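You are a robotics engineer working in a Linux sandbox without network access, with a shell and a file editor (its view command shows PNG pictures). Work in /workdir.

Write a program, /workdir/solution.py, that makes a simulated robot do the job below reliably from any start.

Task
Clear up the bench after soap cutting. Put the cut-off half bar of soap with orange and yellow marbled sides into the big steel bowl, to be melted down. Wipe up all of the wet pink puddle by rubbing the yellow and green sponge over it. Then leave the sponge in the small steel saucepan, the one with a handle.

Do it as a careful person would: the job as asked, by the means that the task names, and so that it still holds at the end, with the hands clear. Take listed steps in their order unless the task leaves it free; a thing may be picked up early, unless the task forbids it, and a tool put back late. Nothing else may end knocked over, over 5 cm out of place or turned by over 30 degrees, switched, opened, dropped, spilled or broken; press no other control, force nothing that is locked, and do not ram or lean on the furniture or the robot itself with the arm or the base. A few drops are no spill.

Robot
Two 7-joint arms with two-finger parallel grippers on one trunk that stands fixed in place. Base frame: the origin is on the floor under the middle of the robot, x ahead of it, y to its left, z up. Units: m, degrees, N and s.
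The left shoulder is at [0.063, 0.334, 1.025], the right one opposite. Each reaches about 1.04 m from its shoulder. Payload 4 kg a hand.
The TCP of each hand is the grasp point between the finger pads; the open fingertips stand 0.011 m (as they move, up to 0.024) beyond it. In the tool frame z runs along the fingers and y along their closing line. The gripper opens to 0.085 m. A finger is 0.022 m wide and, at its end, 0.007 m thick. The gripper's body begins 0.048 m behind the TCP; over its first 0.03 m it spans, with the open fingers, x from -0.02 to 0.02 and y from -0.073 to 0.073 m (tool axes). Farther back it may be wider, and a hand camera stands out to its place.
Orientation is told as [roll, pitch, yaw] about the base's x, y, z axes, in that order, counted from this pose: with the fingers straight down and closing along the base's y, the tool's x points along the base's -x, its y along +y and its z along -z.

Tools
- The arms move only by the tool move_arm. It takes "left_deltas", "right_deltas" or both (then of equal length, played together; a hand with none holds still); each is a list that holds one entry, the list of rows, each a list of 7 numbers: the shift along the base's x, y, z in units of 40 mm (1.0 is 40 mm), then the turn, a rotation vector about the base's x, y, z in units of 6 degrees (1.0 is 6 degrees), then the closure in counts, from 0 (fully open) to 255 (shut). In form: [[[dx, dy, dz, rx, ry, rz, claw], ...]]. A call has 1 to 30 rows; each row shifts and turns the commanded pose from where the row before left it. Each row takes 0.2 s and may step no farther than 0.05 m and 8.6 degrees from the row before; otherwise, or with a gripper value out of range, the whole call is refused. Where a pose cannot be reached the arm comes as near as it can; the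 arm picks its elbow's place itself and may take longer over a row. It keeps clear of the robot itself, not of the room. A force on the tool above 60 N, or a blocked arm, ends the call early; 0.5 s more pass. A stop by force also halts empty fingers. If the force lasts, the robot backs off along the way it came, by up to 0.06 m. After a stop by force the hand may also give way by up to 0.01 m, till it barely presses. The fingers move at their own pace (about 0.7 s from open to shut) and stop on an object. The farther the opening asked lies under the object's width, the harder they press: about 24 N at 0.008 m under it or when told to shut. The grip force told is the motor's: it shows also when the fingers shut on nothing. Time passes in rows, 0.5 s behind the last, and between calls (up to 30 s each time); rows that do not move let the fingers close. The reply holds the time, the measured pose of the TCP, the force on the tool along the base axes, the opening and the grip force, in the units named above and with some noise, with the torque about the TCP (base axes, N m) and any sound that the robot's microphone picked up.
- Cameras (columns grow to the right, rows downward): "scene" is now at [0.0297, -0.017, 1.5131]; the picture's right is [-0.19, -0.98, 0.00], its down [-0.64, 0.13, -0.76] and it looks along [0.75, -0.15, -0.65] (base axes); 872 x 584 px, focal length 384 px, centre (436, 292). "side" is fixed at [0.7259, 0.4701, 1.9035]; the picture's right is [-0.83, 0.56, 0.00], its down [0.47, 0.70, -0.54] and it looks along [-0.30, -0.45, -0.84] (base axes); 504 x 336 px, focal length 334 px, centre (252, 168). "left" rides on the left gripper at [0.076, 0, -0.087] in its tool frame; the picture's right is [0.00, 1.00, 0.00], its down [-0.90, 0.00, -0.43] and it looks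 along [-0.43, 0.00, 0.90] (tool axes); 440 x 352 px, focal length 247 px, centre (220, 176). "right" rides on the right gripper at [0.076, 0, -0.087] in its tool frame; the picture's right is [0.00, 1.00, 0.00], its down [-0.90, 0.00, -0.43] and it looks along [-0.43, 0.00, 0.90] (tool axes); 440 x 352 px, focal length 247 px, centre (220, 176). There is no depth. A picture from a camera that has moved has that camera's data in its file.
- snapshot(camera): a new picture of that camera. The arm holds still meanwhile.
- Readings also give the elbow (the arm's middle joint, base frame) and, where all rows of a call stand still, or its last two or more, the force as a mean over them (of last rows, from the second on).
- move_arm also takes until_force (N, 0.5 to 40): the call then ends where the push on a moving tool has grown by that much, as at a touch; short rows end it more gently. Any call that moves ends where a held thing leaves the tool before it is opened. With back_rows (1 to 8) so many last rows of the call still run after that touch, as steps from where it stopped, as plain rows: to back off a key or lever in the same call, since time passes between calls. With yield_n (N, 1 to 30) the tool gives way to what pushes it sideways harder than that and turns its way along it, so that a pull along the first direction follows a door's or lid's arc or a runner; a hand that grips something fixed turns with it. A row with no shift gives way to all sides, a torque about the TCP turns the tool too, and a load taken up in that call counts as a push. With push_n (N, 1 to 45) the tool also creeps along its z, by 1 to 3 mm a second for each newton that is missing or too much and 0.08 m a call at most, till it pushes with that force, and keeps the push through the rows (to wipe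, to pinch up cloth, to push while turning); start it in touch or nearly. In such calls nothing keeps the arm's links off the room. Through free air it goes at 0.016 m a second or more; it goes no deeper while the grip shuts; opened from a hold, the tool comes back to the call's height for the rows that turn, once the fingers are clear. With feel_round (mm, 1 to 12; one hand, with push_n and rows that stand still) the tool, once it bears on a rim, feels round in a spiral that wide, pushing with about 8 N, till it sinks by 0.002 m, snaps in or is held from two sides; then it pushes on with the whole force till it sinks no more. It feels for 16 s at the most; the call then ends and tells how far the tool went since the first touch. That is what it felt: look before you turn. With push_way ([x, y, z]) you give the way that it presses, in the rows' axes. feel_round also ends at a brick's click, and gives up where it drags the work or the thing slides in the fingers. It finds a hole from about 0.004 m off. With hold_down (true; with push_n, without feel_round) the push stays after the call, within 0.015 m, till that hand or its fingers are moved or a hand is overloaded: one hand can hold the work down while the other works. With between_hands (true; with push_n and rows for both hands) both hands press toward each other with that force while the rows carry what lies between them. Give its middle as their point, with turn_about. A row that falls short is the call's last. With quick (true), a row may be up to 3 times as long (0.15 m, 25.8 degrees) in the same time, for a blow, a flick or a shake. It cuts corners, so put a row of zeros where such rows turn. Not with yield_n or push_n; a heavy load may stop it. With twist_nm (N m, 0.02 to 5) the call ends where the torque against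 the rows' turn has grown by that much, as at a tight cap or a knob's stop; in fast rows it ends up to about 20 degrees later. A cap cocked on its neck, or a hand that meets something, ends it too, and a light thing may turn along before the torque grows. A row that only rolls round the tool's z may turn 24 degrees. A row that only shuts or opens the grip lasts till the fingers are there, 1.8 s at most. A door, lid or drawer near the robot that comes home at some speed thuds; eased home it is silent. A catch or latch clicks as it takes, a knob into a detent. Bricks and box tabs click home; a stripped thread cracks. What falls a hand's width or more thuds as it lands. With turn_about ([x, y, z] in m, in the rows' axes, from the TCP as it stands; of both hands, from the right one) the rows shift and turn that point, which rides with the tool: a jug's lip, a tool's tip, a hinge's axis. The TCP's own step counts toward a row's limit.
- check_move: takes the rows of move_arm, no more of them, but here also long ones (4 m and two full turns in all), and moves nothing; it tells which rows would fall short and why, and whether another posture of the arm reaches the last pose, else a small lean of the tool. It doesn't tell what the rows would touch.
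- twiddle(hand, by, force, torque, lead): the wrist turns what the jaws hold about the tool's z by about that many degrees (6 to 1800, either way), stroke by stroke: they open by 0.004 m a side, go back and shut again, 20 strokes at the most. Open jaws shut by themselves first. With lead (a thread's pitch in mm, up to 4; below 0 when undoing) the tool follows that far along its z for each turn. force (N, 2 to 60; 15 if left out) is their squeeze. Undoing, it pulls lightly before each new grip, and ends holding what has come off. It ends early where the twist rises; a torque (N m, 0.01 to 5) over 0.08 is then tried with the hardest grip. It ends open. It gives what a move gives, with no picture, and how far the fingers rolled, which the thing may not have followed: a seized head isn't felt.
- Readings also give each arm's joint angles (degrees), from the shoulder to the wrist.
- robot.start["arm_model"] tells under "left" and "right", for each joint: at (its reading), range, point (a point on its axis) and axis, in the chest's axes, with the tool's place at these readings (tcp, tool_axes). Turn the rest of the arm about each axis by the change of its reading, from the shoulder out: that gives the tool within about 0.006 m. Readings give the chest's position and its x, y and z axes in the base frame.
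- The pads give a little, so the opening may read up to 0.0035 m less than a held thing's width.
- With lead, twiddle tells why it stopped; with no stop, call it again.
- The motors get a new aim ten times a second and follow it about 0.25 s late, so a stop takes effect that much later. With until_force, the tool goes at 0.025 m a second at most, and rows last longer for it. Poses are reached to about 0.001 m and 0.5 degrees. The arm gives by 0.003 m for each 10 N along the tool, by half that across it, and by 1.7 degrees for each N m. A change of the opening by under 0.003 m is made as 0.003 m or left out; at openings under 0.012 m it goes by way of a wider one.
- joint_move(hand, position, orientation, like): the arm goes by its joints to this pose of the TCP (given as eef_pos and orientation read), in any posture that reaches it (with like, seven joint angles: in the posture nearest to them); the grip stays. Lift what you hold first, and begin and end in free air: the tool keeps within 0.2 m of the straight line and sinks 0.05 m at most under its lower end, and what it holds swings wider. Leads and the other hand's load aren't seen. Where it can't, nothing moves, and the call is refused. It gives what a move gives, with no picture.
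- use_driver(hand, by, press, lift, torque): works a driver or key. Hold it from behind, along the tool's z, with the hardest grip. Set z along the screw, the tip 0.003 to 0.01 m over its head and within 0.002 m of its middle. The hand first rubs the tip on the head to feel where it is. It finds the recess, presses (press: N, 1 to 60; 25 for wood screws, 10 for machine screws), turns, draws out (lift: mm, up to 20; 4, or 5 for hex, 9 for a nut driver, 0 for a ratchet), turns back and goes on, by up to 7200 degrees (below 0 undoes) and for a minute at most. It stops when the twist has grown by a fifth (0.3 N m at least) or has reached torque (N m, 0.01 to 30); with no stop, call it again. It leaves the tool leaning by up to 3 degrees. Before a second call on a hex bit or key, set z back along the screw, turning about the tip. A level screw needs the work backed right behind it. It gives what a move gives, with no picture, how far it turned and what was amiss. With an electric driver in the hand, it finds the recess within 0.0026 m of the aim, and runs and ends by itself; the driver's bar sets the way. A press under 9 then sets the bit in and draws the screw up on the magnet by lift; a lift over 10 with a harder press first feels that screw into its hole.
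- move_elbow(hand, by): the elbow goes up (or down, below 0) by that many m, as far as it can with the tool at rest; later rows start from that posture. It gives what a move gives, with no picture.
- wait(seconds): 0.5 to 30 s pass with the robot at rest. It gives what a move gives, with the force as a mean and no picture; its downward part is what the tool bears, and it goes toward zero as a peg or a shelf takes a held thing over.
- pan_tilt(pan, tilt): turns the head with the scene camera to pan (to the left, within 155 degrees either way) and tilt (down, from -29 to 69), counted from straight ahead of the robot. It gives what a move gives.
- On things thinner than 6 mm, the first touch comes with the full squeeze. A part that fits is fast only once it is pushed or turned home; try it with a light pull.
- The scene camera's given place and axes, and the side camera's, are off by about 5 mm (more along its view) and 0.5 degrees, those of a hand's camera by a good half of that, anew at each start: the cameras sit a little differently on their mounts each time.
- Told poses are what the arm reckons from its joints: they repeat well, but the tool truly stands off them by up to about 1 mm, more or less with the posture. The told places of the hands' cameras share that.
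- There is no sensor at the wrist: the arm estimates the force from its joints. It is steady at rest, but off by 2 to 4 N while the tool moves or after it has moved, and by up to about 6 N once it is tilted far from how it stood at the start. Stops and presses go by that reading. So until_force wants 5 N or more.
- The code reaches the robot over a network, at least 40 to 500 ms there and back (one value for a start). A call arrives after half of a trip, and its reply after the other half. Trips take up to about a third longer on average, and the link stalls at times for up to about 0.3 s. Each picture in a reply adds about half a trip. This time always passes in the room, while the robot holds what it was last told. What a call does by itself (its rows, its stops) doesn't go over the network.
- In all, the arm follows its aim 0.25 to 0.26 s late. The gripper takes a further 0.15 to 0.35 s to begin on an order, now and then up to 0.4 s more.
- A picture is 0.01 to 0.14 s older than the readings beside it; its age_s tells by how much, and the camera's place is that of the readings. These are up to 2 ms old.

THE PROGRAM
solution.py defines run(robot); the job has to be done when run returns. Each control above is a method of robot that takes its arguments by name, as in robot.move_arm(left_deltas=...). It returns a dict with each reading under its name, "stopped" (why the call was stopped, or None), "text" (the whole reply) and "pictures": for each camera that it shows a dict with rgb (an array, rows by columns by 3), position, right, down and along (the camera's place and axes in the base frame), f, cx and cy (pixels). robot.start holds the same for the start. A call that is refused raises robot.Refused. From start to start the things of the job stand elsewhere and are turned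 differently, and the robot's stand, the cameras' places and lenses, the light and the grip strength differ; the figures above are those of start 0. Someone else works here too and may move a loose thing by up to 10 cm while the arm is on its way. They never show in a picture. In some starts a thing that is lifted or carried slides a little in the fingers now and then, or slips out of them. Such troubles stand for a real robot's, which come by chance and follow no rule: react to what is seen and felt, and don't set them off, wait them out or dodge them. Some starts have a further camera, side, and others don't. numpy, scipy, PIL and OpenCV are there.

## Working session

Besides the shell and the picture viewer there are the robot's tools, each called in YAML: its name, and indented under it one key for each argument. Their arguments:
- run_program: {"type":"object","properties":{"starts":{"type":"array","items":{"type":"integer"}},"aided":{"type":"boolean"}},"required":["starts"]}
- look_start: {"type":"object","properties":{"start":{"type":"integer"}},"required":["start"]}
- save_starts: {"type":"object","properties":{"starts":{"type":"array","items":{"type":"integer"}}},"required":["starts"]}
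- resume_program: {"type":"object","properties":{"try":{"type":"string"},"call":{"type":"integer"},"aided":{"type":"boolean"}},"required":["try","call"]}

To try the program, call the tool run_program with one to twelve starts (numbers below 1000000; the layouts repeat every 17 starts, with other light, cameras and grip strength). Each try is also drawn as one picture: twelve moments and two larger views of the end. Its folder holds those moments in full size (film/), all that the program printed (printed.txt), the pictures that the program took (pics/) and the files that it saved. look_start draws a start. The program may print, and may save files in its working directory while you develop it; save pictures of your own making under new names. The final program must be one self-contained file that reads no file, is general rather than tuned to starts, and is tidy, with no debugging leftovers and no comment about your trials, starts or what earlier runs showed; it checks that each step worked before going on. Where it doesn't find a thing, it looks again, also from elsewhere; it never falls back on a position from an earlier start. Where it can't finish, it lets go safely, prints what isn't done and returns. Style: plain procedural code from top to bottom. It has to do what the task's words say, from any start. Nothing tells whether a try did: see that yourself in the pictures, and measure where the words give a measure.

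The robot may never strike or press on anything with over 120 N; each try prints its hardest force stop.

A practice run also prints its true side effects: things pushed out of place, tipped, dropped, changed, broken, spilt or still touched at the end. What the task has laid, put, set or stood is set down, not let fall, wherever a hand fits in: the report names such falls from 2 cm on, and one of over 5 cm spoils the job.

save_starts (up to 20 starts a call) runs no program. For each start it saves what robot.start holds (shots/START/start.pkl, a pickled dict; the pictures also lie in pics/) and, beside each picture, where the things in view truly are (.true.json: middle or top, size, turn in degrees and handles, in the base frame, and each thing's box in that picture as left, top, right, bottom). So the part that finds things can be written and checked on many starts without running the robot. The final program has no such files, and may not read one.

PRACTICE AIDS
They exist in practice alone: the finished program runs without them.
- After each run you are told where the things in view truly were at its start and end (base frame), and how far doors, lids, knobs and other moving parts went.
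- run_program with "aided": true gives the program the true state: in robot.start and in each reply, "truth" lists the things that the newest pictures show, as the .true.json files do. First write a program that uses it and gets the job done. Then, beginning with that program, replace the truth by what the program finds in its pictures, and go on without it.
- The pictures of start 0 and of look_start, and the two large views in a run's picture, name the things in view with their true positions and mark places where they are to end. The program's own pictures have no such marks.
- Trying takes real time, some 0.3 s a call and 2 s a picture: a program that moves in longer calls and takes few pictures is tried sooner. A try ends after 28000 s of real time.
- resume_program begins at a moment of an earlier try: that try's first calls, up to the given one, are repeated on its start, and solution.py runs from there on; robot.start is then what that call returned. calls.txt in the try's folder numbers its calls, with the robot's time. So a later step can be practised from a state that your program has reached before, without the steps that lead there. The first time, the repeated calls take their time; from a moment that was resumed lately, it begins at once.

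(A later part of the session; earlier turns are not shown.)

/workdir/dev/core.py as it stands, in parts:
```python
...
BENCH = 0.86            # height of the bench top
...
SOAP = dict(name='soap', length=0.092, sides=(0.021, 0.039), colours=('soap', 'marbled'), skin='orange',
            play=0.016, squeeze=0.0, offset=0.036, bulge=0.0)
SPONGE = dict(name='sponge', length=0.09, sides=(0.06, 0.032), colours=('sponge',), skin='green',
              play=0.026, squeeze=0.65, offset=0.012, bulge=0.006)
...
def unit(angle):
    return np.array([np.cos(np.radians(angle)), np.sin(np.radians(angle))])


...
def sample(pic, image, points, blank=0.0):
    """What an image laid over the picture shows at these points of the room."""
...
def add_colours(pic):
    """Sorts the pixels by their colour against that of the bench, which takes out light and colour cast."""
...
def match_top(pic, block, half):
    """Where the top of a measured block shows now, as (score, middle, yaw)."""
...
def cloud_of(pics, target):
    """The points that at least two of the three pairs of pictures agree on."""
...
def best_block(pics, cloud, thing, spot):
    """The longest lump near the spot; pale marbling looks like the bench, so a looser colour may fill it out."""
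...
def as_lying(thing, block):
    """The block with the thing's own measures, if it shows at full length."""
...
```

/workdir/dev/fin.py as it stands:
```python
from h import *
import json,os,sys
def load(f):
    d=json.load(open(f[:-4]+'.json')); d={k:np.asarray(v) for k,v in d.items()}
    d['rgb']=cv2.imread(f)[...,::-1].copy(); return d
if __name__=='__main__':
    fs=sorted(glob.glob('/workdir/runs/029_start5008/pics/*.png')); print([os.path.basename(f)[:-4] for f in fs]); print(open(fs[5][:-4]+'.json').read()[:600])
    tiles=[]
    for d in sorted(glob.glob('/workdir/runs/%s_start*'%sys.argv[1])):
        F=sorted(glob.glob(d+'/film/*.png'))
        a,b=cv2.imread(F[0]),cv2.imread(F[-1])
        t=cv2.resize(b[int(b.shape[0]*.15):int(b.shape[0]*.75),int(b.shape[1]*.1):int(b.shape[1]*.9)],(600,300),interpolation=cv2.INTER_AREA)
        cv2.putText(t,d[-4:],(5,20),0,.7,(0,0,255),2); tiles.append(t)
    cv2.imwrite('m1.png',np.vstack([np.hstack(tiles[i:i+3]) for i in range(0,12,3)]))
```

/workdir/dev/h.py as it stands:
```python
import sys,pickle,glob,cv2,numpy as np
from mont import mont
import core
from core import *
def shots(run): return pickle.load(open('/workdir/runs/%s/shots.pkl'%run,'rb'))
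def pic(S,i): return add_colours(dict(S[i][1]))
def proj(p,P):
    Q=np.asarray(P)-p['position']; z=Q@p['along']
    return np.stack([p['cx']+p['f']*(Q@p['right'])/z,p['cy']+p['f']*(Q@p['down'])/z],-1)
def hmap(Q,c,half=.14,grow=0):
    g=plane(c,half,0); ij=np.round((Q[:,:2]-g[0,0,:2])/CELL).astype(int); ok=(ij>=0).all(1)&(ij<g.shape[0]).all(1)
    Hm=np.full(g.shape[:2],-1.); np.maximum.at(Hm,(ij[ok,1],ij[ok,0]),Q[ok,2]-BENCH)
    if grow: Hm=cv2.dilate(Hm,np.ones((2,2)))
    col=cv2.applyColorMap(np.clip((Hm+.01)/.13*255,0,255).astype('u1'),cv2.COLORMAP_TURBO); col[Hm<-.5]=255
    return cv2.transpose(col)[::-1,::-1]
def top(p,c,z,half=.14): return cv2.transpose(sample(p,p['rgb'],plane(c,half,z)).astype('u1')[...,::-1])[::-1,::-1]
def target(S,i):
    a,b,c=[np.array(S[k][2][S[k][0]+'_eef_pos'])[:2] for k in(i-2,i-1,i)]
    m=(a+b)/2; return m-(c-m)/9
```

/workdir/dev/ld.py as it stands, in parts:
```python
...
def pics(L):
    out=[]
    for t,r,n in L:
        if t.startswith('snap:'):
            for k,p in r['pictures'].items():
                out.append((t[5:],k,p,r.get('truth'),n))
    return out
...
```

View /workdir/dev/m1.png

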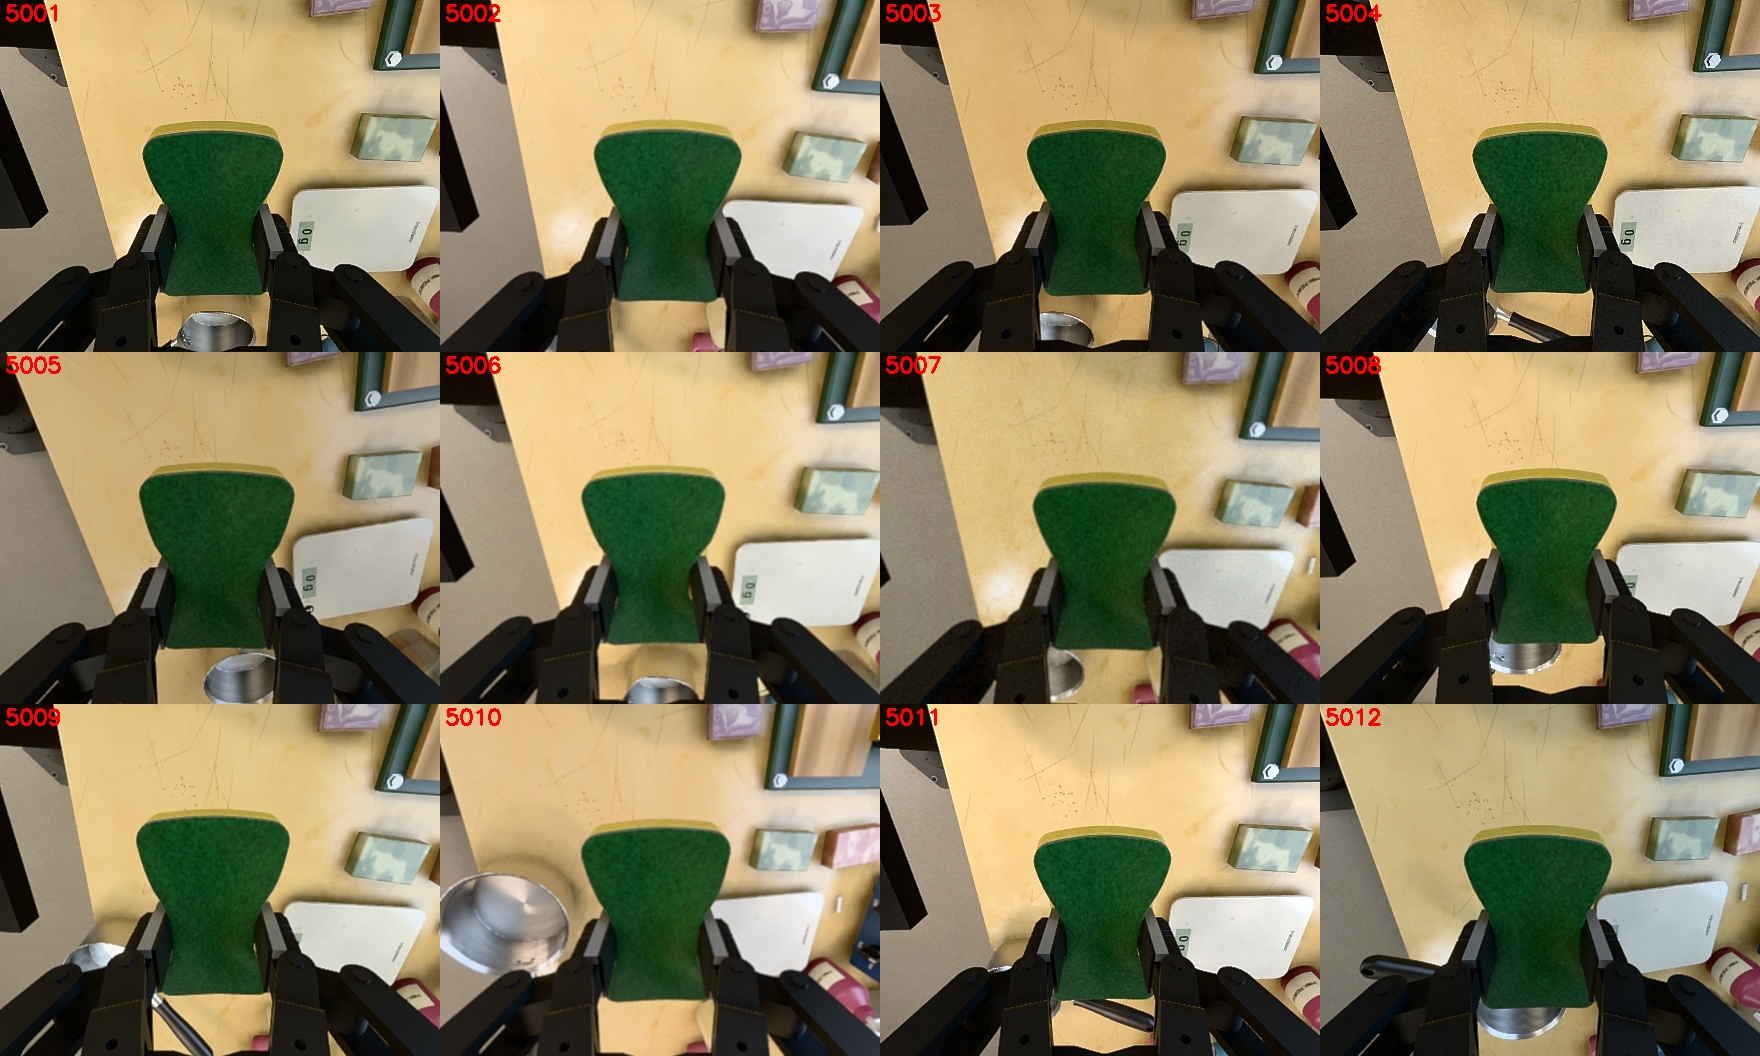

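```bash
cd /workdir/runs && for s in 5008 5002 5007 5012; do echo $s; awk 'NR>12 && NR<(("'$s'"=="5008")?140:75) {printf "%s%.1f ", substr($4,1,1)=="s"?"|S":(substr($4,1,1)=="p"?"P":""), $2-t} {t=$2}' 029_start$s/calls.txt; echo; done
cd ../dev; cat > fin3.py <<'E'
from fin import *
T=[]
for s,ns in (('5008',(24,40,86,102,147,150)),):
    for n in ns:
        im=cv2.imread('/workdir/runs/029_start%s/pics/%03d_left.png'%(s,n)); cv2.putText(im,'%s #%d'%(s,n),(5,20),0,.7,(0,0,255),2); T.append(im)
for s in ('5002','5003','5004','5011','5007','5012'):
    fs=[f for f in sorted(glob.glob('/workdir/runs/029_start%s/pics/*_left.png'%s)) if '/000_' not in f]
    f=fs[5] if s!='5012' else fs[4]; im=cv2.imread(f); cv2.putText(im,'%s #%s'%(s,os.path.basename(f)[:3]),(5,20),0,.7,(0,0,255),2); T.append(im)
cv2.imwrite('m1.png',np.vstack([np.hstack(T[i:i+4]) for i in range(0,12,4)]))
E
python fin3.py
```

```text
5008
1.2 |S0.0 1.0 |S0.1 1.7 1.5 1.4 |S0.0 3.5 1.1 1.7 1.6 0.9 |S0.1 1.2 |S0.0 1.1 |S0.1 2.0 1.5 1.4 |S0.0 3.3 1.1 1.8 1.5 1.3 |S0.1 1.0 |S0.1 1.0 |S0.0 1.4 5.4 |S0.0 1.2 |S0.0 1.0 |S0.1 6.0 P1.2 |S0.1 2.5 1.8 1.3 3.9 4.2 1.3 1.4 1.7 2.0 |S0.0 1.2 |S0.1 1.0 |S0.0 1.8 1.5 1.4 |S0.1 3.3 1.2 1.5 1.8 1.1 |S0.1 1.2 |S0.0 1.0 |S0.1 1.8 1.5 1.4 |S0.0 3.5 1.4 1.5 1.4 1.3 |S0.1 1.2 |S0.1 0.9 |S0.1 1.4 5.4 |S0.0 1.2 |S0.1 1.0 |S0.0 6.1 P1.1 |S0.0 2.6 1.8 1.1 3.8 1.7 1.4 1.3 1.8 1.5 |S0.1 1.0 |S0.0 1.0 |S0.1 1.8 1.5 1.4 |S0.1 3.6 |S0.1 1.2 1.7 1.4 1.0 3.1 |S0.1 0.9 1.2 6.2 1.1 1.2 2.5 0.8 
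5002
1.5 |S0.1 1.3 |S0.1 2.0 1.9 1.6 |S0.2 3.8 |S0.2 1.6 1.7 1.7 1.4 |S0.2 1.4 |S0.2 1.2 |S0.2 1.4 3.1 |S0.2 1.4 |S0.2 1.3 |S0.2 4.5 1.7 1.4 |S0.2 3.9 |S0.2 1.5 1.7 1.5 1.1 3.5 |S0.2 1.4 1.1 6.7 1.2 2.9 1.0 1.4 1.7 |S0.2 1.4 |S0.4 1.3 |S0.2 3.4 P1.9 |S0.2 2.2 |S0.2 2.2 P1.2 |S0.2 1.1 4.0 |S0.2 
5007
1.6 |S0.2 1.3 |S0.2 2.1 1.7 1.5 |S0.3 3.8 |S0.2 1.7 1.7 1.6 1.1 |S0.3 1.5 |S0.2 1.2 |S0.2 2.1 1.6 1.6 |S0.2 3.8 |S0.3 1.7 1.7 1.7 1.4 |S0.1 1.6 |S0.2 1.3 |S0.3 2.0 1.5 1.5 3.8 1.6 1.6 1.7 2.1 1.3 |S0.3 1.4 |S0.3 1.3 |S0.2 1.9 1.7 1.6 |S0.3 3.8 |S0.3 1.6 1.8 1.5 1.1 2.8 |S0.2 1.1 1.1 
5012
1.8 |S0.0 1.8 |S0.0 1.6 1.6 2.1 |S0.1 3.4 1.2 1.6 1.5 1.0 |S0.1 1.3 |S0.0 1.1 |S0.0 1.3 3.1 |S0.1 1.2 |S0.1 1.0 |S0.1 3.8 1.7 1.4 |S0.1 3.6 |S0.0 1.5 1.5 1.6 1.9 |S0.1 2.0 |S0.0 1.8 |S0.1 2.2 1.4 1.3 |S0.1 3.6 |S0.1 1.4 2.3 1.5 1.0 2.6 |S0.0 1.8 1.0 5.9 1.2 1.2 3.3 0.9 1.4 1.9 |S0.1 
```

View /workdir/dev/m1.png

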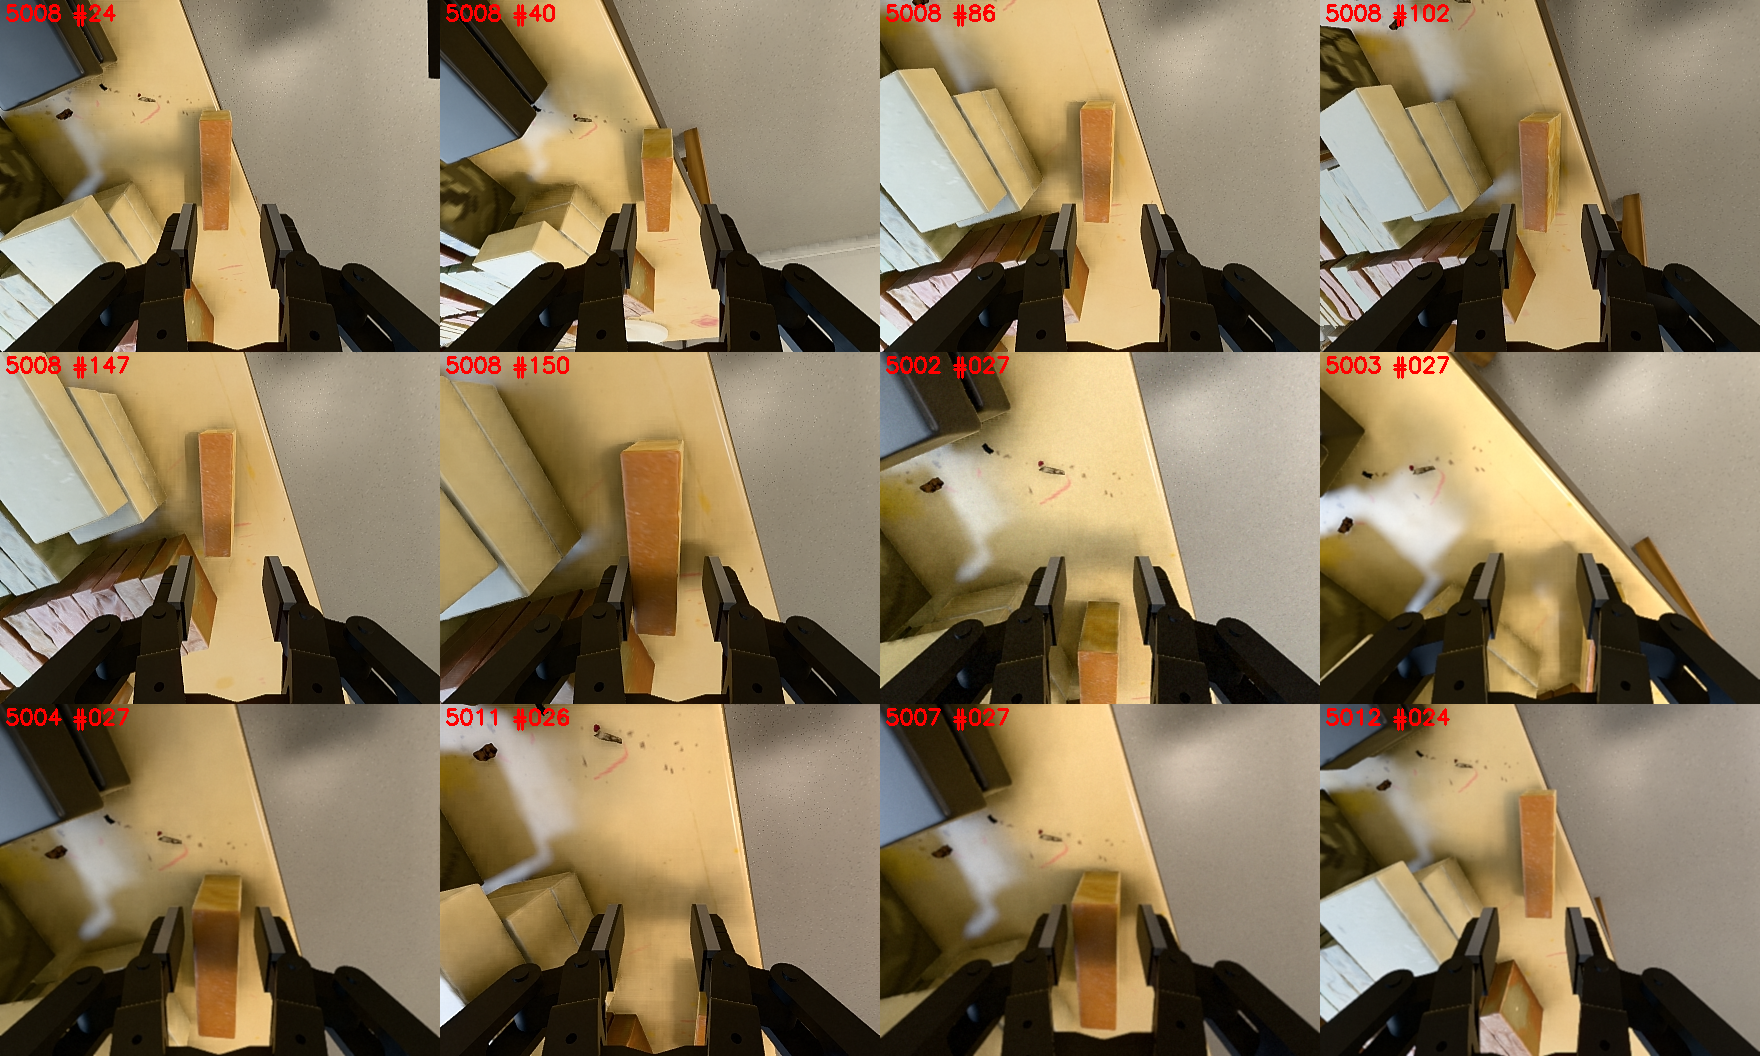

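```bash
cd /workdir/dev && cat cal.py; ls ../shots | head -70 | tr '\n' ' '; ls ../shots/0 ../shots/0/pics; cat > ft.py <<'E'
from fin import *
T=[]
for s in range(5001,5013):
    fs=[f for f in sorted(glob.glob('/workdir/runs/029_start%s/pics/*_left.png'%s)) if '/000_' not in f][1:4]
    im=np.max([cv2.imread(f) for f in fs],0); p=load(fs[0])
    im=cv2.resize(im[180:352,20:420],None,fx=1.5,fy=1.5,interpolation=cv2.INTER_CUBIC); cv2.line(im,(300,0),(300,300),(0,0,255),1)
    cv2.putText(im,'%s f%.0f'%(s,p['f']),(5,20),0,.7,(0,0,255),2); T.append(im)
cv2.imwrite('m1.png',np.vstack([np.hstack(T[i:i+3]) for i in range(0,12,3)]))
E
python ft.py
```

```text
from ves import *
import re, core_v20
def TT(s,name):
    for f in glob.glob('/workdir/shots/%d/pics/*.true.json'%(s%17)):
        for t in (lambda j:j if isinstance(j,list) else j.get('things',j))(json.load(open(f))):
            if t['name']==name: return np.array(t['centre'][:2])
def one(d):
    run=os.path.basename(d); s=int(d.split('start')[1]); L=open(d+'/out.txt').read().split('\n'); S=shots(run); out=[]
    for thing,name,hh in ((SOAP,'marbled soap half bar',.039),(SPONGE,'sponge',.032)):
        T=TT(s,name)
        for l in L:
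            m=re.search(r'#(\d+) best_block\[\[(\S+) (\S+?)\]',l)
            if m and np.linalg.norm(np.array([float(m[2]),float(m[3])])-T)<.04:
                idx=int(m[1]); spot=np.array([float(m[2]),float(m[3])])
                pics=[pic(S,i) for i in (idx-2,idx-1,idx)]; r=[]
                for M in (core_v20,core):
                    c=M.cloud_of(pics,spot); b=M.best_block(pics,c,thing,spot)
                    r.append([*(b['centre']-T),b['top']-BENCH-hh,b['length'],b['width'],len(c)/1e6] if b else [np.nan]*6)
                out.append((run,thing['name'],np.array(r)*1e3)); break
    return out
if __name__=='__main__':
    R=sum(Pool(2).map(one,sorted(glob.glob('/workdir/runs/016_*')+glob.glob('/workdir/runs/018_*')+glob.glob('/workdir/runs/020_*'))),[])
    np.set_printoptions(suppress=True,linewidth=150)
    for n in('soap','sponge'):
        A=np.array([r[2] for r in R if r[1]==n]); print(n,len(A))
        for k in(0,1): print(' mean',np.nanmean(A[:,k],0).round(1),'std',np.nanstd(A[:,k],0).round(1),'max',np.nanmax(np.abs(A[:,k]),0).round(1))
    for r in R:
        if np.abs(r[2][1,:3]).max()>5 or np.abs(r[2][0,:3]).max()>7: print(r[0],r[1],r[2][0].round(1),r[2][1].round(1))
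0 1 10 11 1111 12 13 14 15 16 2 2001 2002 2003 2004 2005 2006 2007 2008 2009 2010 2011 2012 2013 2014 2015 2016 2017 2018 2019 2020 2021 2022 2023 2024 2025 2026 2027 2028 2029 2030 2031 2032 2033 2034 2035 2036 2037 2038 2039 2040 21 22 23 24 25 26 27 28 29 3 30 31 32 33 34 35 36 37 38 ../shots/0:
pics
start.pkl

../shots/0/pics:
000_left.json
000_left.png
000_left.true.json
000_right.json
000_right.png
000_right.true.json
000_scene.json
000_scene.png
000_scene.true.json
000_side.json
000_side.png
000_side.true.json
```

View /workdir/dev/m1.png

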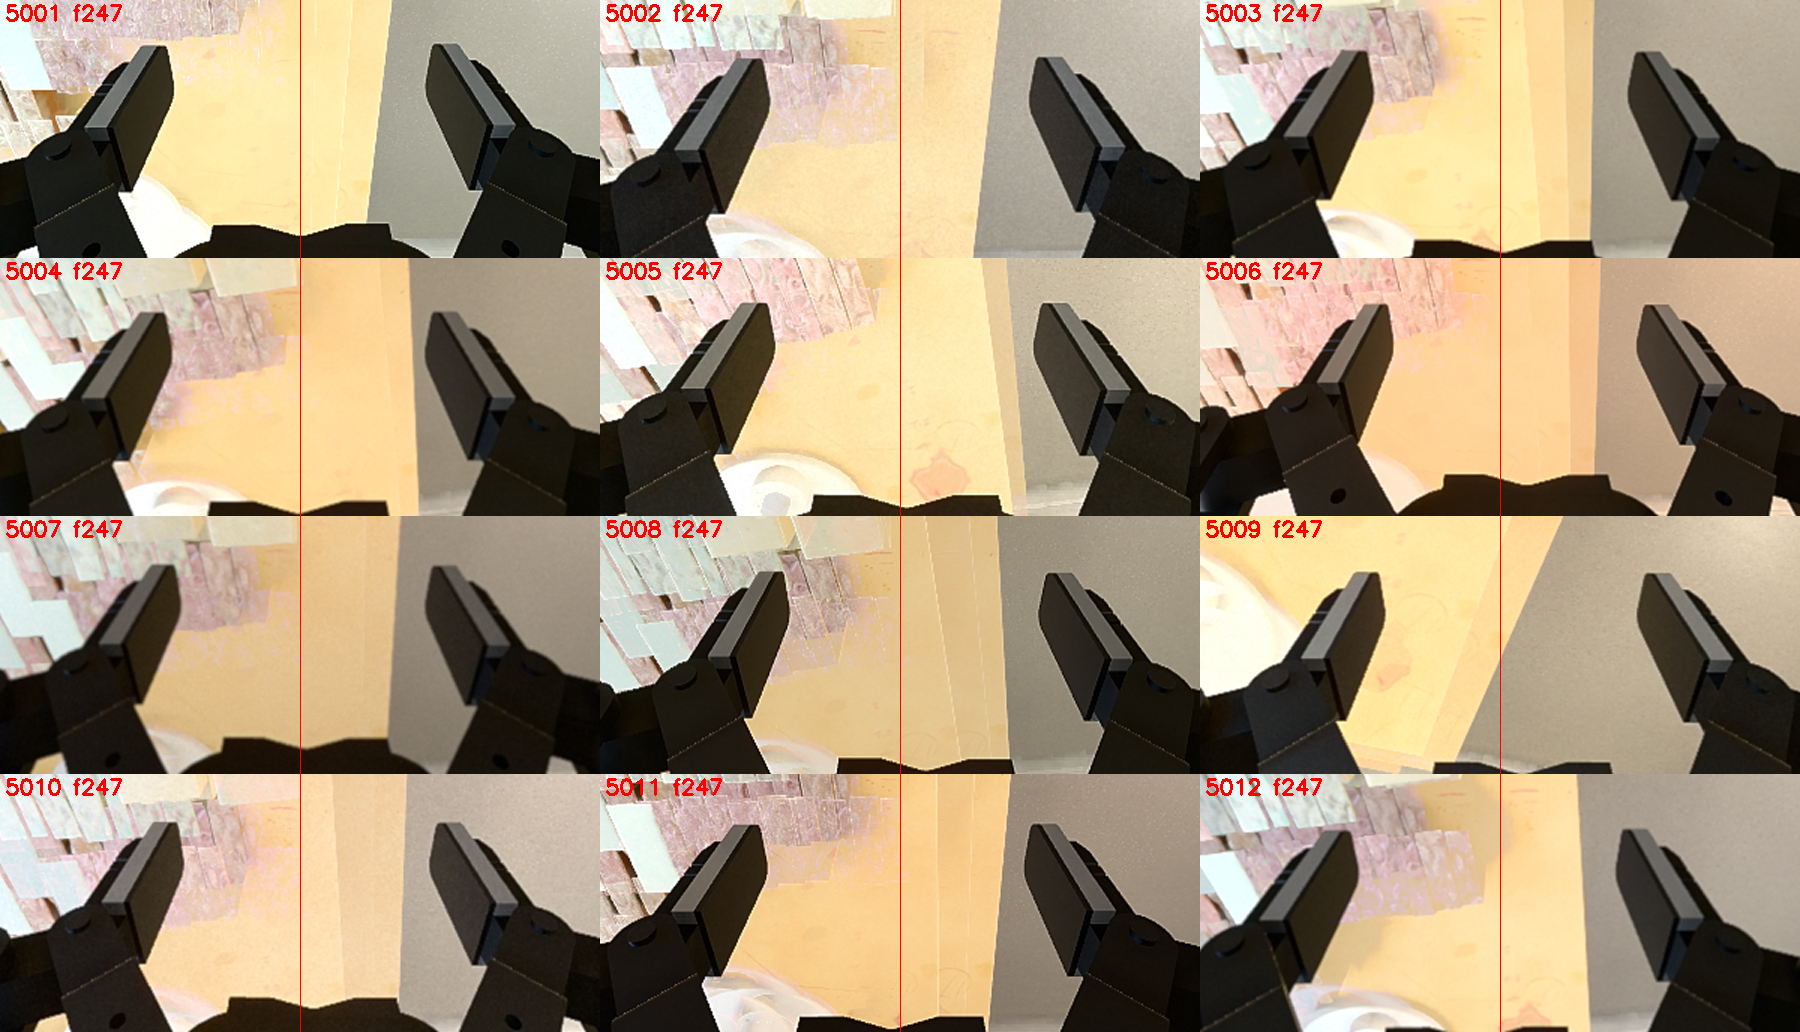

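```bash
cd /workdir/dev && cat > mt.py <<'E'
from fin import *
from multiprocessing import Pool
import re
def tool(p):
    R=np.array([p['right'],p['down'],p['along']]).T@np.array([[0,1,0],[-.9026,0,-.4305],[-.4305,0,.9026]])
    spot=p['position']-R@[.076,0,-.087]
    return spot,Rotation.from_matrix(R@np.diag([-1,1,-1]))
def mount_error(pics):
    pic=pics[-1]; spot,turn=tool(pic)
    light=np.log(np.max([p['rgb'].mean(-1) for p in pics],0)+8)
    edge=np.array([[-.011,y,-.011,0,0,-1] for y in(.044,.046,.048)]+[[x,.0425,-.011,0,-1,0] for x in(-.006,-.002,.002)]+[[.011,.0425,z,0,-1,0] for z in(-.003,.005,.013)])
    edge=np.vstack([edge,edge*[1,-1,1,1,-1,1]])
    shifts=np.mgrid[-12:13,-12:13,-12:13].reshape(3,-1).T/1000
    sides=[sample(pic,light,spot+turn.apply(edge[:,:3]+way*edge[:,3:])-turn.apply(shifts)[:,None]) for way in(.001,-.001)]
    sc=(sides[0]-sides[1]).mean(1)
    return shifts[sc.argmax()],sc.max()
def TT(s,name):
    for f in glob.glob('/workdir/shots/%d/pics/*.true.json'%(s%17)):
        for t in (lambda j:j if isinstance(j,list) else j.get('things',j))(json.load(open(f))):
            if t['name']==name: return np.array(t['centre'][:2])
def one(d):
    s=int(d.split('start')[1]); out=[]
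    for hand,thing,name,hh in (('left',SOAP,'marbled soap half bar',.039),('right',SPONGE,'sponge',.032)):
        T=TT(s,name); fs=sorted(glob.glob(d+'/pics/*_%s.png'%hand)); P=[load(f) for f in fs]
        for i in range(1,len(P)-2):
            ts=[tool(q)[0] for q in P[i:i+3]]
            if not all(abs(t[2]-1.08)<.006 for t in ts): continue
            m=(ts[0]+ts[1])[:2]/2; t=m-(ts[2][:2]-m)/9
            if np.linalg.norm(t-T)>.03: continue
            e0,s0=mount_error(P[:1]); e1,s1=mount_error(P[i:i+3]); r=[]
            for e in (np.zeros(3),e1):
                ps=[add_colours(dict(q,position=q['position']+tool(q)[1].apply(e))) for q in P[i:i+3]]
                b=best_block(ps,cloud_of(ps,t),thing,t)
                r.append([*tool(ps[0])[1].inv().apply([*(b['centre']-T),0])[:2],b['top']-BENCH-hh,b['length'],b['width']] if b else [np.nan]*5)
            out.append((os.path.basename(d),thing['name'],e0*1e3,s0,e1*1e3,s1,np.array(r)*1e3)); break
    return out
if __name__=='__main__':
    R=sum(Pool(2).map(one,sorted(sum([glob.glob('/workdir/runs/%s_*'%k) for k in('020','024','025','029')],[]))),[])
    pickle.dump(R,open('mt.pkl','wb'))
    np.set_printoptions(suppress=True,linewidth=170)
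    for n in('soap','sponge'):
        Q=[r for r in R if r[1]==n and np.abs(r[6][0,:2]).max()<15]; A=np.array([r[6] for r in Q]); E0=np.array([r[2] for r in Q]); E1=np.array([r[4] for r in Q]); print(n,len(A))
        for k in(0,1): print(' mean',np.nanmean(A[:,k],0).round(1),'std',np.nanstd(A[:,k],0).round(1),'max',np.nanmax(np.abs(A[:,k]),0).round(1))
        print(' e mean',E1.mean(0).round(1),'std',E1.std(0).round(1),'max',np.abs(E1).max(0),'start-vs-scan',np.abs(E0-E1).max(0),'scores',min(r[3] for r in Q).round(2),min(r[5] for r in Q).round(2))
    for r in R:
        if np.abs(r[6][:,:2]).max()>6 or np.abs(r[2]-r[4]).max()>2: print(r[0],r[1],r[2],r[4],r[6][0].round(1),r[6][1].round(1))
E
time python mt.py
```

```text
soap 47
 mean [-1.   0.7 -0.3 87.  20.9] std [2.4 2.8 1.  1.5 1.3] max [ 5.7  7.7  2.  90.4 23.2]
 mean [-1.4  0.2 -0.5 86.8 20.8] std [1.8 1.7 0.8 1.3 1.2] max [ 5.2  3.7  1.8 90.  22.9]
 e mean [-0.4 -0.3 -1.1] std [2.2 2.  3.6] max [5. 5. 8.] start-vs-scan [8. 3. 7.] scores 0.69 0.76
sponge 47
 mean [-0.7 -0.1  0.7 88.2 59.8] std [2.7 2.3 0.9 1.3 1.3] max [ 6.4  5.9  2.2 90.8 62.1]
 mean [-1.4 -0.4  0.5 87.7 59.5] std [1.3 0.7 0.8 1.1 1.1] max [ 4.1  1.9  2.3 89.5 61.3]
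 e mean [-0.4 -0.3 -1.5] std [2.8 2.1 2.7] max [8. 5. 7.] start-vs-scan [10.  7. 14.] scores 0.72 0.83
020_start1111 soap [ 3. -3. -2.] [ 0. -2. -2.] [-1.6  2.1 -0.3 88.1 22.7] [-2.2 -0.1 -0.8 86.5 22.5]
020_start1212 sponge [-8.  2.  0.] [-8.  1.  0.] [ 6.4 -0.9 -0.7 87.9 59. ] [-1.7  0.2 -0.6 87.6 59. ]
020_start303 soap [-4.  3.  5.] [-1.  1.  0.] [-2.2 -1.2 -0.6 86.6 20.2] [-3.1 -0.2 -0.6 86.9 19.9]
020_start303 sponge [-3.  1. -3.] [ 0.  1. -3.] [ 0.5 -2.3  1.3 88.4 60.5] [-0.2 -1.4  0.8 87.6 59.8]
024_start1111 soap [ 3. -3. -2.] [ 0. -2. -2.] [-1.7  2.2 -0.3 90.4 21.1] [-2.   0.2 -0.5 90.  20.8]
024_start3001 sponge [-5. -1.  4.] [-5. -1.  1.] [ 2.7  1.4  0.3 87.6 58.2] [-2.1  0.4  0.3 87.8 58.4]
024_start3002 soap [-6. -1.  7.] [-4. -2.  4.] [ 1.2  0.6 -1.1 84.7 20.2] [-2.2 -1.3 -0.5 85.8 20.6]
024_start3003 sponge [-5.  0.  1.] [-1. -2. -2.] [ 1.6  0.5 -0.4 88.5 58.5] [ 0.1 -1.4 -0.7 87.8 58.5]
024_start3005 soap [ 1. -1. -2.] [ 1. -1. -5.] [-4.4  3.1  0.4 87.2 21.2] [-4.6  2.4 -0.3 84.7 20.8]
024_start404 sponge [-12.   2.   9.] [-4. -1.  3.] [ 2.8 -0.1  1.3 84.9 59.2] [-0.6 -1.1  1.6 86.  59.7]
025_start4013 sponge [ 5.  0. -5.] [ 2. -1. -4.] [-3.7 -0.2  0.6 90.3 61.4] [-2.5 -1.3  0.3 89.1 60.6]
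025_start4018 sponge [-12.   8.   7.] [-2.  1. -7.] [-0.3 -1.   1.9 89.9 61.1] [-3.3 -0.1  1.1 88.  59.8]
025_start4022 sponge [-9.  0.  7.] [-5. -2.  2.] [ 3.5  1.4 -0.7 87.7 59.8] [-1.1 -0.6  0.9 88.1 58.9]
029_start5005 soap [0. 0. 3.] [ 1. -2. -1.] [-2.3  2.7  1.2 86.7 19.1] [-1.5  0.6  0.9 86.5 19.5]
029_start5006 soap [-4. -5.  6.] [-3. -5.  5.] [ 0.6  7.7 -1.4 84.3 22.6] [-1.8  3.  -0.9 85.8 22.9]
029_start5008 soap [-3. -5.  3.] [-3. -5.  0.] [ 5.   7.3 -0.6 86.4 17.8] [ 2.2  2.4 -0.7 86.7 18. ]
029_start5009 sponge [ 4.  3. -5.] [ 5.  3. -4.] [-6.3 -3.   0.9 89.1 60.1] [-2.1 -0.1  0.1 87.7 59.6]
029_start5010 soap [-9.  1. 11.] [-1. -2.  4.] [-0.1  4.2 -1.6 88.8 22.3] [-0.3  2.3 -0.7 89.6 22.5]
029_start5011 sponge [-7.  1.  5.] [-3. -1.  0.] [ 1.7 -0.2  0.7 86.9 58.1] [-1.3 -1.3  0.7 86.9 58.3]
real	0m59.356s
user	1m46.121s
sys	0m6.542s
```

```bash
cd /workdir/dev && python - <<'E'
s=open('mt.py').read()
s=s.replace("sc=(sides[0]-sides[1]).mean(1)","sc=np.clip(sides[0]-sides[1],-1,CL).mean(1)-PR*(shifts**2).sum(1)")
s=s.replace("def tool(p):","PR=float(os.environ.get('PR',1000)); CL=float(os.environ.get('CL',1))\ndef tool(p):",1)
s=s.replace("[*tool(ps[0])[1].inv().apply([*(b['centre']-T),0])[:2],","[*((b['centre']-T)@unit([b['yaw']+90,b['yaw']])),")
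s=s.replace("np.abs(r[6][:,:2]).max()>6 or np.abs(r[2]-r[4]).max()>2","abs(r[6][1,0])>3.3 or np.abs(r[2]-r[4]).max()>4")
open('mt.py','w').write(s)
E
for v in "1000 1" "1000 3"; do set -- $v; echo PR $1 CL $2; PR=$1 CL=$2 python mt.py; done
```

```text
PR 1000 CL 1
soap 47
 mean [ 0.3 -1.1 -0.3 87.  20.9] std [2.9 2.4 1.  1.5 1.3] max [ 8.2  5.3  2.  90.4 23.2]
 mean [-0.4 -1.7 -0.6 86.7 20.8] std [1.9 1.6 0.8 1.3 1.3] max [ 4.8  5.   1.8 89.3 22.9]
 e mean [-0.7 -0.4 -1.5] std [2.2 2.1 3.4] max [5. 5. 8.] start-vs-scan [3. 2. 3.] scores 0.54 0.63
sponge 47
 mean [ 0.6  0.7  0.7 88.2 59.8] std [2.3 2.6 0.9 1.3 1.3] max [ 6.2  6.5  2.2 90.8 62.1]
 mean [ 0.9  1.4  0.5 87.5 59.4] std [1.7 1.5 0.8 1.1 1.1] max [ 5.1  4.1  2.1 89.3 61.2]
 e mean [-1.3 -0.4 -2.1] std [2.4 2.1 2.8] max [8. 5. 8.] start-vs-scan [3. 1. 2.] scores 0.59 0.67
020_start404 soap [ 6.  0. -5.] [ 5.  0. -8.] [-4.5 -3.5  1.6 88.6 21.5] [-3.4  0.6  0.3 86.  20.9]
020_start606 soap [ 4. -2. -4.] [ 2. -2. -6.] [-3.9 -4.1  1.1 87.1 21.9] [-4.8 -2.   0.5 85.  21.5]
024_start3003 soap [-2.  1. -2.] [-3.  1. -1.] [-2.1 -0.8  1.6 87.2 21.3] [-3.7 -3.6  1.3 86.8 21.3]
024_start404 soap [ 6.  0. -5.] [ 5.  0. -8.] [-4.6 -3.3  0.1 88.8 21.1] [-3.6  0.6 -0.8 86.1 20.7]
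025_start4014 sponge [ 1. -1. -4.] [ 1. -1. -3.] [ 3.   2.7 -0.1 84.7 60.3] [ 3.4  2.  -0.4 83.2 59.8]
029_start5008 sponge [ 2. -3. -1.] [ 2. -3. -1.] [ 5.4  2.9 -0.5 88.8 61.3] [ 3.4  0.1 -0.6 88.7 61.2]
029_start5009 sponge [ 3.  3. -5.] [ 2.  2. -4.] [ 6.2 -3.2  0.9 89.1 60.1] [ 5.1 -1.2  0.4 87.8 59.5]
PR 1000 CL 3
soap 47
 mean [ 0.3 -1.1 -0.3 87.  20.9] std [2.9 2.4 1.  1.5 1.3] max [ 8.2  5.3  2.  90.4 23.2]
 mean [-0.3 -1.3 -0.5 86.8 20.8] std [1.9 1.7 0.8 1.4 1.2] max [ 4.8  5.   1.8 90.  22.9]
 e mean [-0.4 -0.3 -1.1] std [2.3 2.  3.2] max [6. 5. 7.] start-vs-scan [3. 2. 5.] scores 0.63 0.74
sponge 47
 mean [ 0.6  0.7  0.7 88.2 59.8] std [2.3 2.6 0.9 1.3 1.3] max [ 6.2  6.5  2.2 90.8 62.1]
 mean [ 0.5  0.8  0.5 87.7 59.5] std [1.2 1.5 0.8 1.1 1.1] max [ 3.4  4.1  2.3 89.5 61.3]
 e mean [-0.4 -0.3 -1.5] std [2.8 2.1 2.7] max [8. 5. 7.] start-vs-scan [8. 3. 6.] scores 0.67 0.81
020_start303 soap [-4.  3.  5.] [-1.  1.  0.] [-1.7 -1.9 -0.6 86.6 20.2] [-0.9 -3.  -0.6 86.9 19.9]
020_start606 soap [ 4. -2. -4.] [ 2. -2. -6.] [-3.9 -4.1  1.1 87.1 21.9] [-4.8 -2.   0.5 85.  21.5]
024_start3003 soap [-1.  1. -1.] [-3.  1. -1.] [-2.1 -0.8  1.6 87.2 21.3] [-3.7 -3.6  1.3 86.8 21.3]
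024_start404 soap [ 6.  0. -6.] [ 6.  0. -6.] [-4.6 -3.3  0.1 88.8 21.1] [-3.4  1.7 -0.7 86.7 20.8]
024_start404 sponge [-12.   2.   9.] [-4. -1.  3.] [-1.9 -2.1  1.3 84.9 59.2] [ 1.2 -0.3  1.6 86.  59.7]
029_start5008 sponge [ 3. -3.  1.] [ 2. -3. -1.] [ 5.4  2.9 -0.5 88.8 61.3] [ 3.4  0.1 -0.6 88.7 61.2]
029_start5011 sponge [-7.  1.  5.] [-3. -1.  0.] [-1.1 -1.3  0.7 86.9 58.1] [ 1.9 -0.   0.7 86.9 58.3]
```

```bash
cd /workdir/dev && cat > mt2.py <<'E'
from mt import *
def one(d):
    s=int(d.split('start')[1]); out=[]
    for hand,thing,name,hh in (('left',SOAP,'marbled soap half bar',.039),('right',SPONGE,'sponge',.032)):
        T=TT(s,name); fs=sorted(glob.glob(d+'/pics/*_%s.png'%hand)); P=[load(f) for f in fs]
        for i in range(1,len(P)-4):
            ts=[tool(q)[0] for q in P[i:i+5]]
            if not all(abs(t[2]-1.08)<.006 for t in ts[:3]) or ts[3][2]>1.0: continue
            m=(ts[0]+ts[1])[:2]/2; t=m-(ts[2][:2]-m)/9
            if np.linalg.norm(t-T)>.03: continue
            e,_=mount_error(P[i:i+3])
            ps=[add_colours(dict(q,position=q['position']+tool(q)[1].apply(e))) for q in P[i:i+4]]
            b=best_block(ps[:3],cloud_of(ps[:3],t),thing,t); b=b and as_lying(thing,b)
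            if b:
                sc,c,y=match_top(ps[3],b,.04); ax=tool(ps[3])[1].apply([0,1,0])[:2]
                if np.linalg.norm(c-b['centre'])<.012: out.append((os.path.basename(d),thing['name'],(b['centre']-T)@ax*1e3,(c-T)@ax*1e3,sc))
            break
    return out
if __name__=='__main__':
    R=sum(Pool(2).map(one,sorted(sum([glob.glob('/workdir/runs/%s_*'%k) for k in('020','024','025','029')],[]))),[])
    for n in('soap','sponge'):
        A=np.array([r[2:] for r in R if r[1]==n]); print(n,len(A),'mean',A.mean(0).round(1),'std',A.std(0).round(1),'max',np.abs(A).max(0).round(1))
E
for v in "2000 1.5" "1000 3"; do set -- $v; echo PR $1 CL $2; PR=$1 CL=$2 python mt2.py; done;  PR=2000 CL=1.5 python mt.py
```

```text
PR 2000 CL 1.5
soap 47 mean [-0.3  0.3  0.9] std [1.9 1.5 0. ] max [4.7 3.2 0.9]
sponge 47 mean [-0.7 -0.1  0.9] std [1.3 0.9 0. ] max [3.4 2.6 0.9]
PR 1000 CL 3
soap 47 mean [-0.3  0.3  0.9] std [1.9 1.4 0. ] max [4.9 3.2 0.9]
sponge 47 mean [-0.6 -0.   0.9] std [1.1 0.9 0. ] max [3.4 2.  0.9]
soap 47
 mean [ 0.3 -1.1 -0.3 87.  20.9] std [2.9 2.4 1.  1.5 1.3] max [ 8.2  5.3  2.  90.4 23.2]
 mean [-0.3 -1.4 -0.5 86.7 20.8] std [1.9 1.6 0.8 1.4 1.2] max [ 4.7  5.   1.8 90.  22.9]
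 e mean [-0.5 -0.3 -1.2] std [2.1 2.  3.3] max [5. 5. 8.] start-vs-scan [3. 2. 3.] scores 0.57 0.68
sponge 47
 mean [ 0.6  0.7  0.7 88.2 59.8] std [2.3 2.6 0.9 1.3 1.3] max [ 6.2  6.5  2.2 90.8 62.1]
 mean [ 0.6  1.   0.6 87.7 59.5] std [1.3 1.6 0.9 1.1 1.1] max [ 3.4  4.1  2.4 89.5 61.3]
 e mean [-0.7 -0.3 -1.6] std [2.4 2.1 2.8] max [6. 5. 7.] start-vs-scan [5. 2. 3.] scores 0.63 0.79
020_start404 soap [ 6.  0. -5.] [ 5.  0. -8.] [-4.5 -3.5  1.6 88.6 21.5] [-3.4  0.6  0.3 86.  20.9]
020_start606 soap [ 3. -2. -3.] [ 2. -2. -5.] [-3.9 -4.1  1.1 87.1 21.9] [-4.7 -1.9  0.3 84.7 21.4]
024_start3003 soap [-1.  1. -1.] [-3.  1. -1.] [-2.1 -0.8  1.6 87.2 21.3] [-3.7 -3.6  1.3 86.8 21.3]
024_start404 soap [ 6.  0. -5.] [ 5.  0. -8.] [-4.6 -3.3  0.1 88.8 21.1] [-3.6  0.6 -0.8 86.1 20.7]
029_start5008 sponge [ 3. -3.  1.] [ 2. -3. -1.] [ 5.4  2.9 -0.5 88.8 61.3] [ 3.4  0.1 -0.6 88.7 61.2]
029_start5009 sponge [0. 5. 0.] [ 5.  3. -3.] [ 6.2 -3.2  0.9 89.1 60.1] [ 2.  -0.1  0.3 88.  59.8]
```

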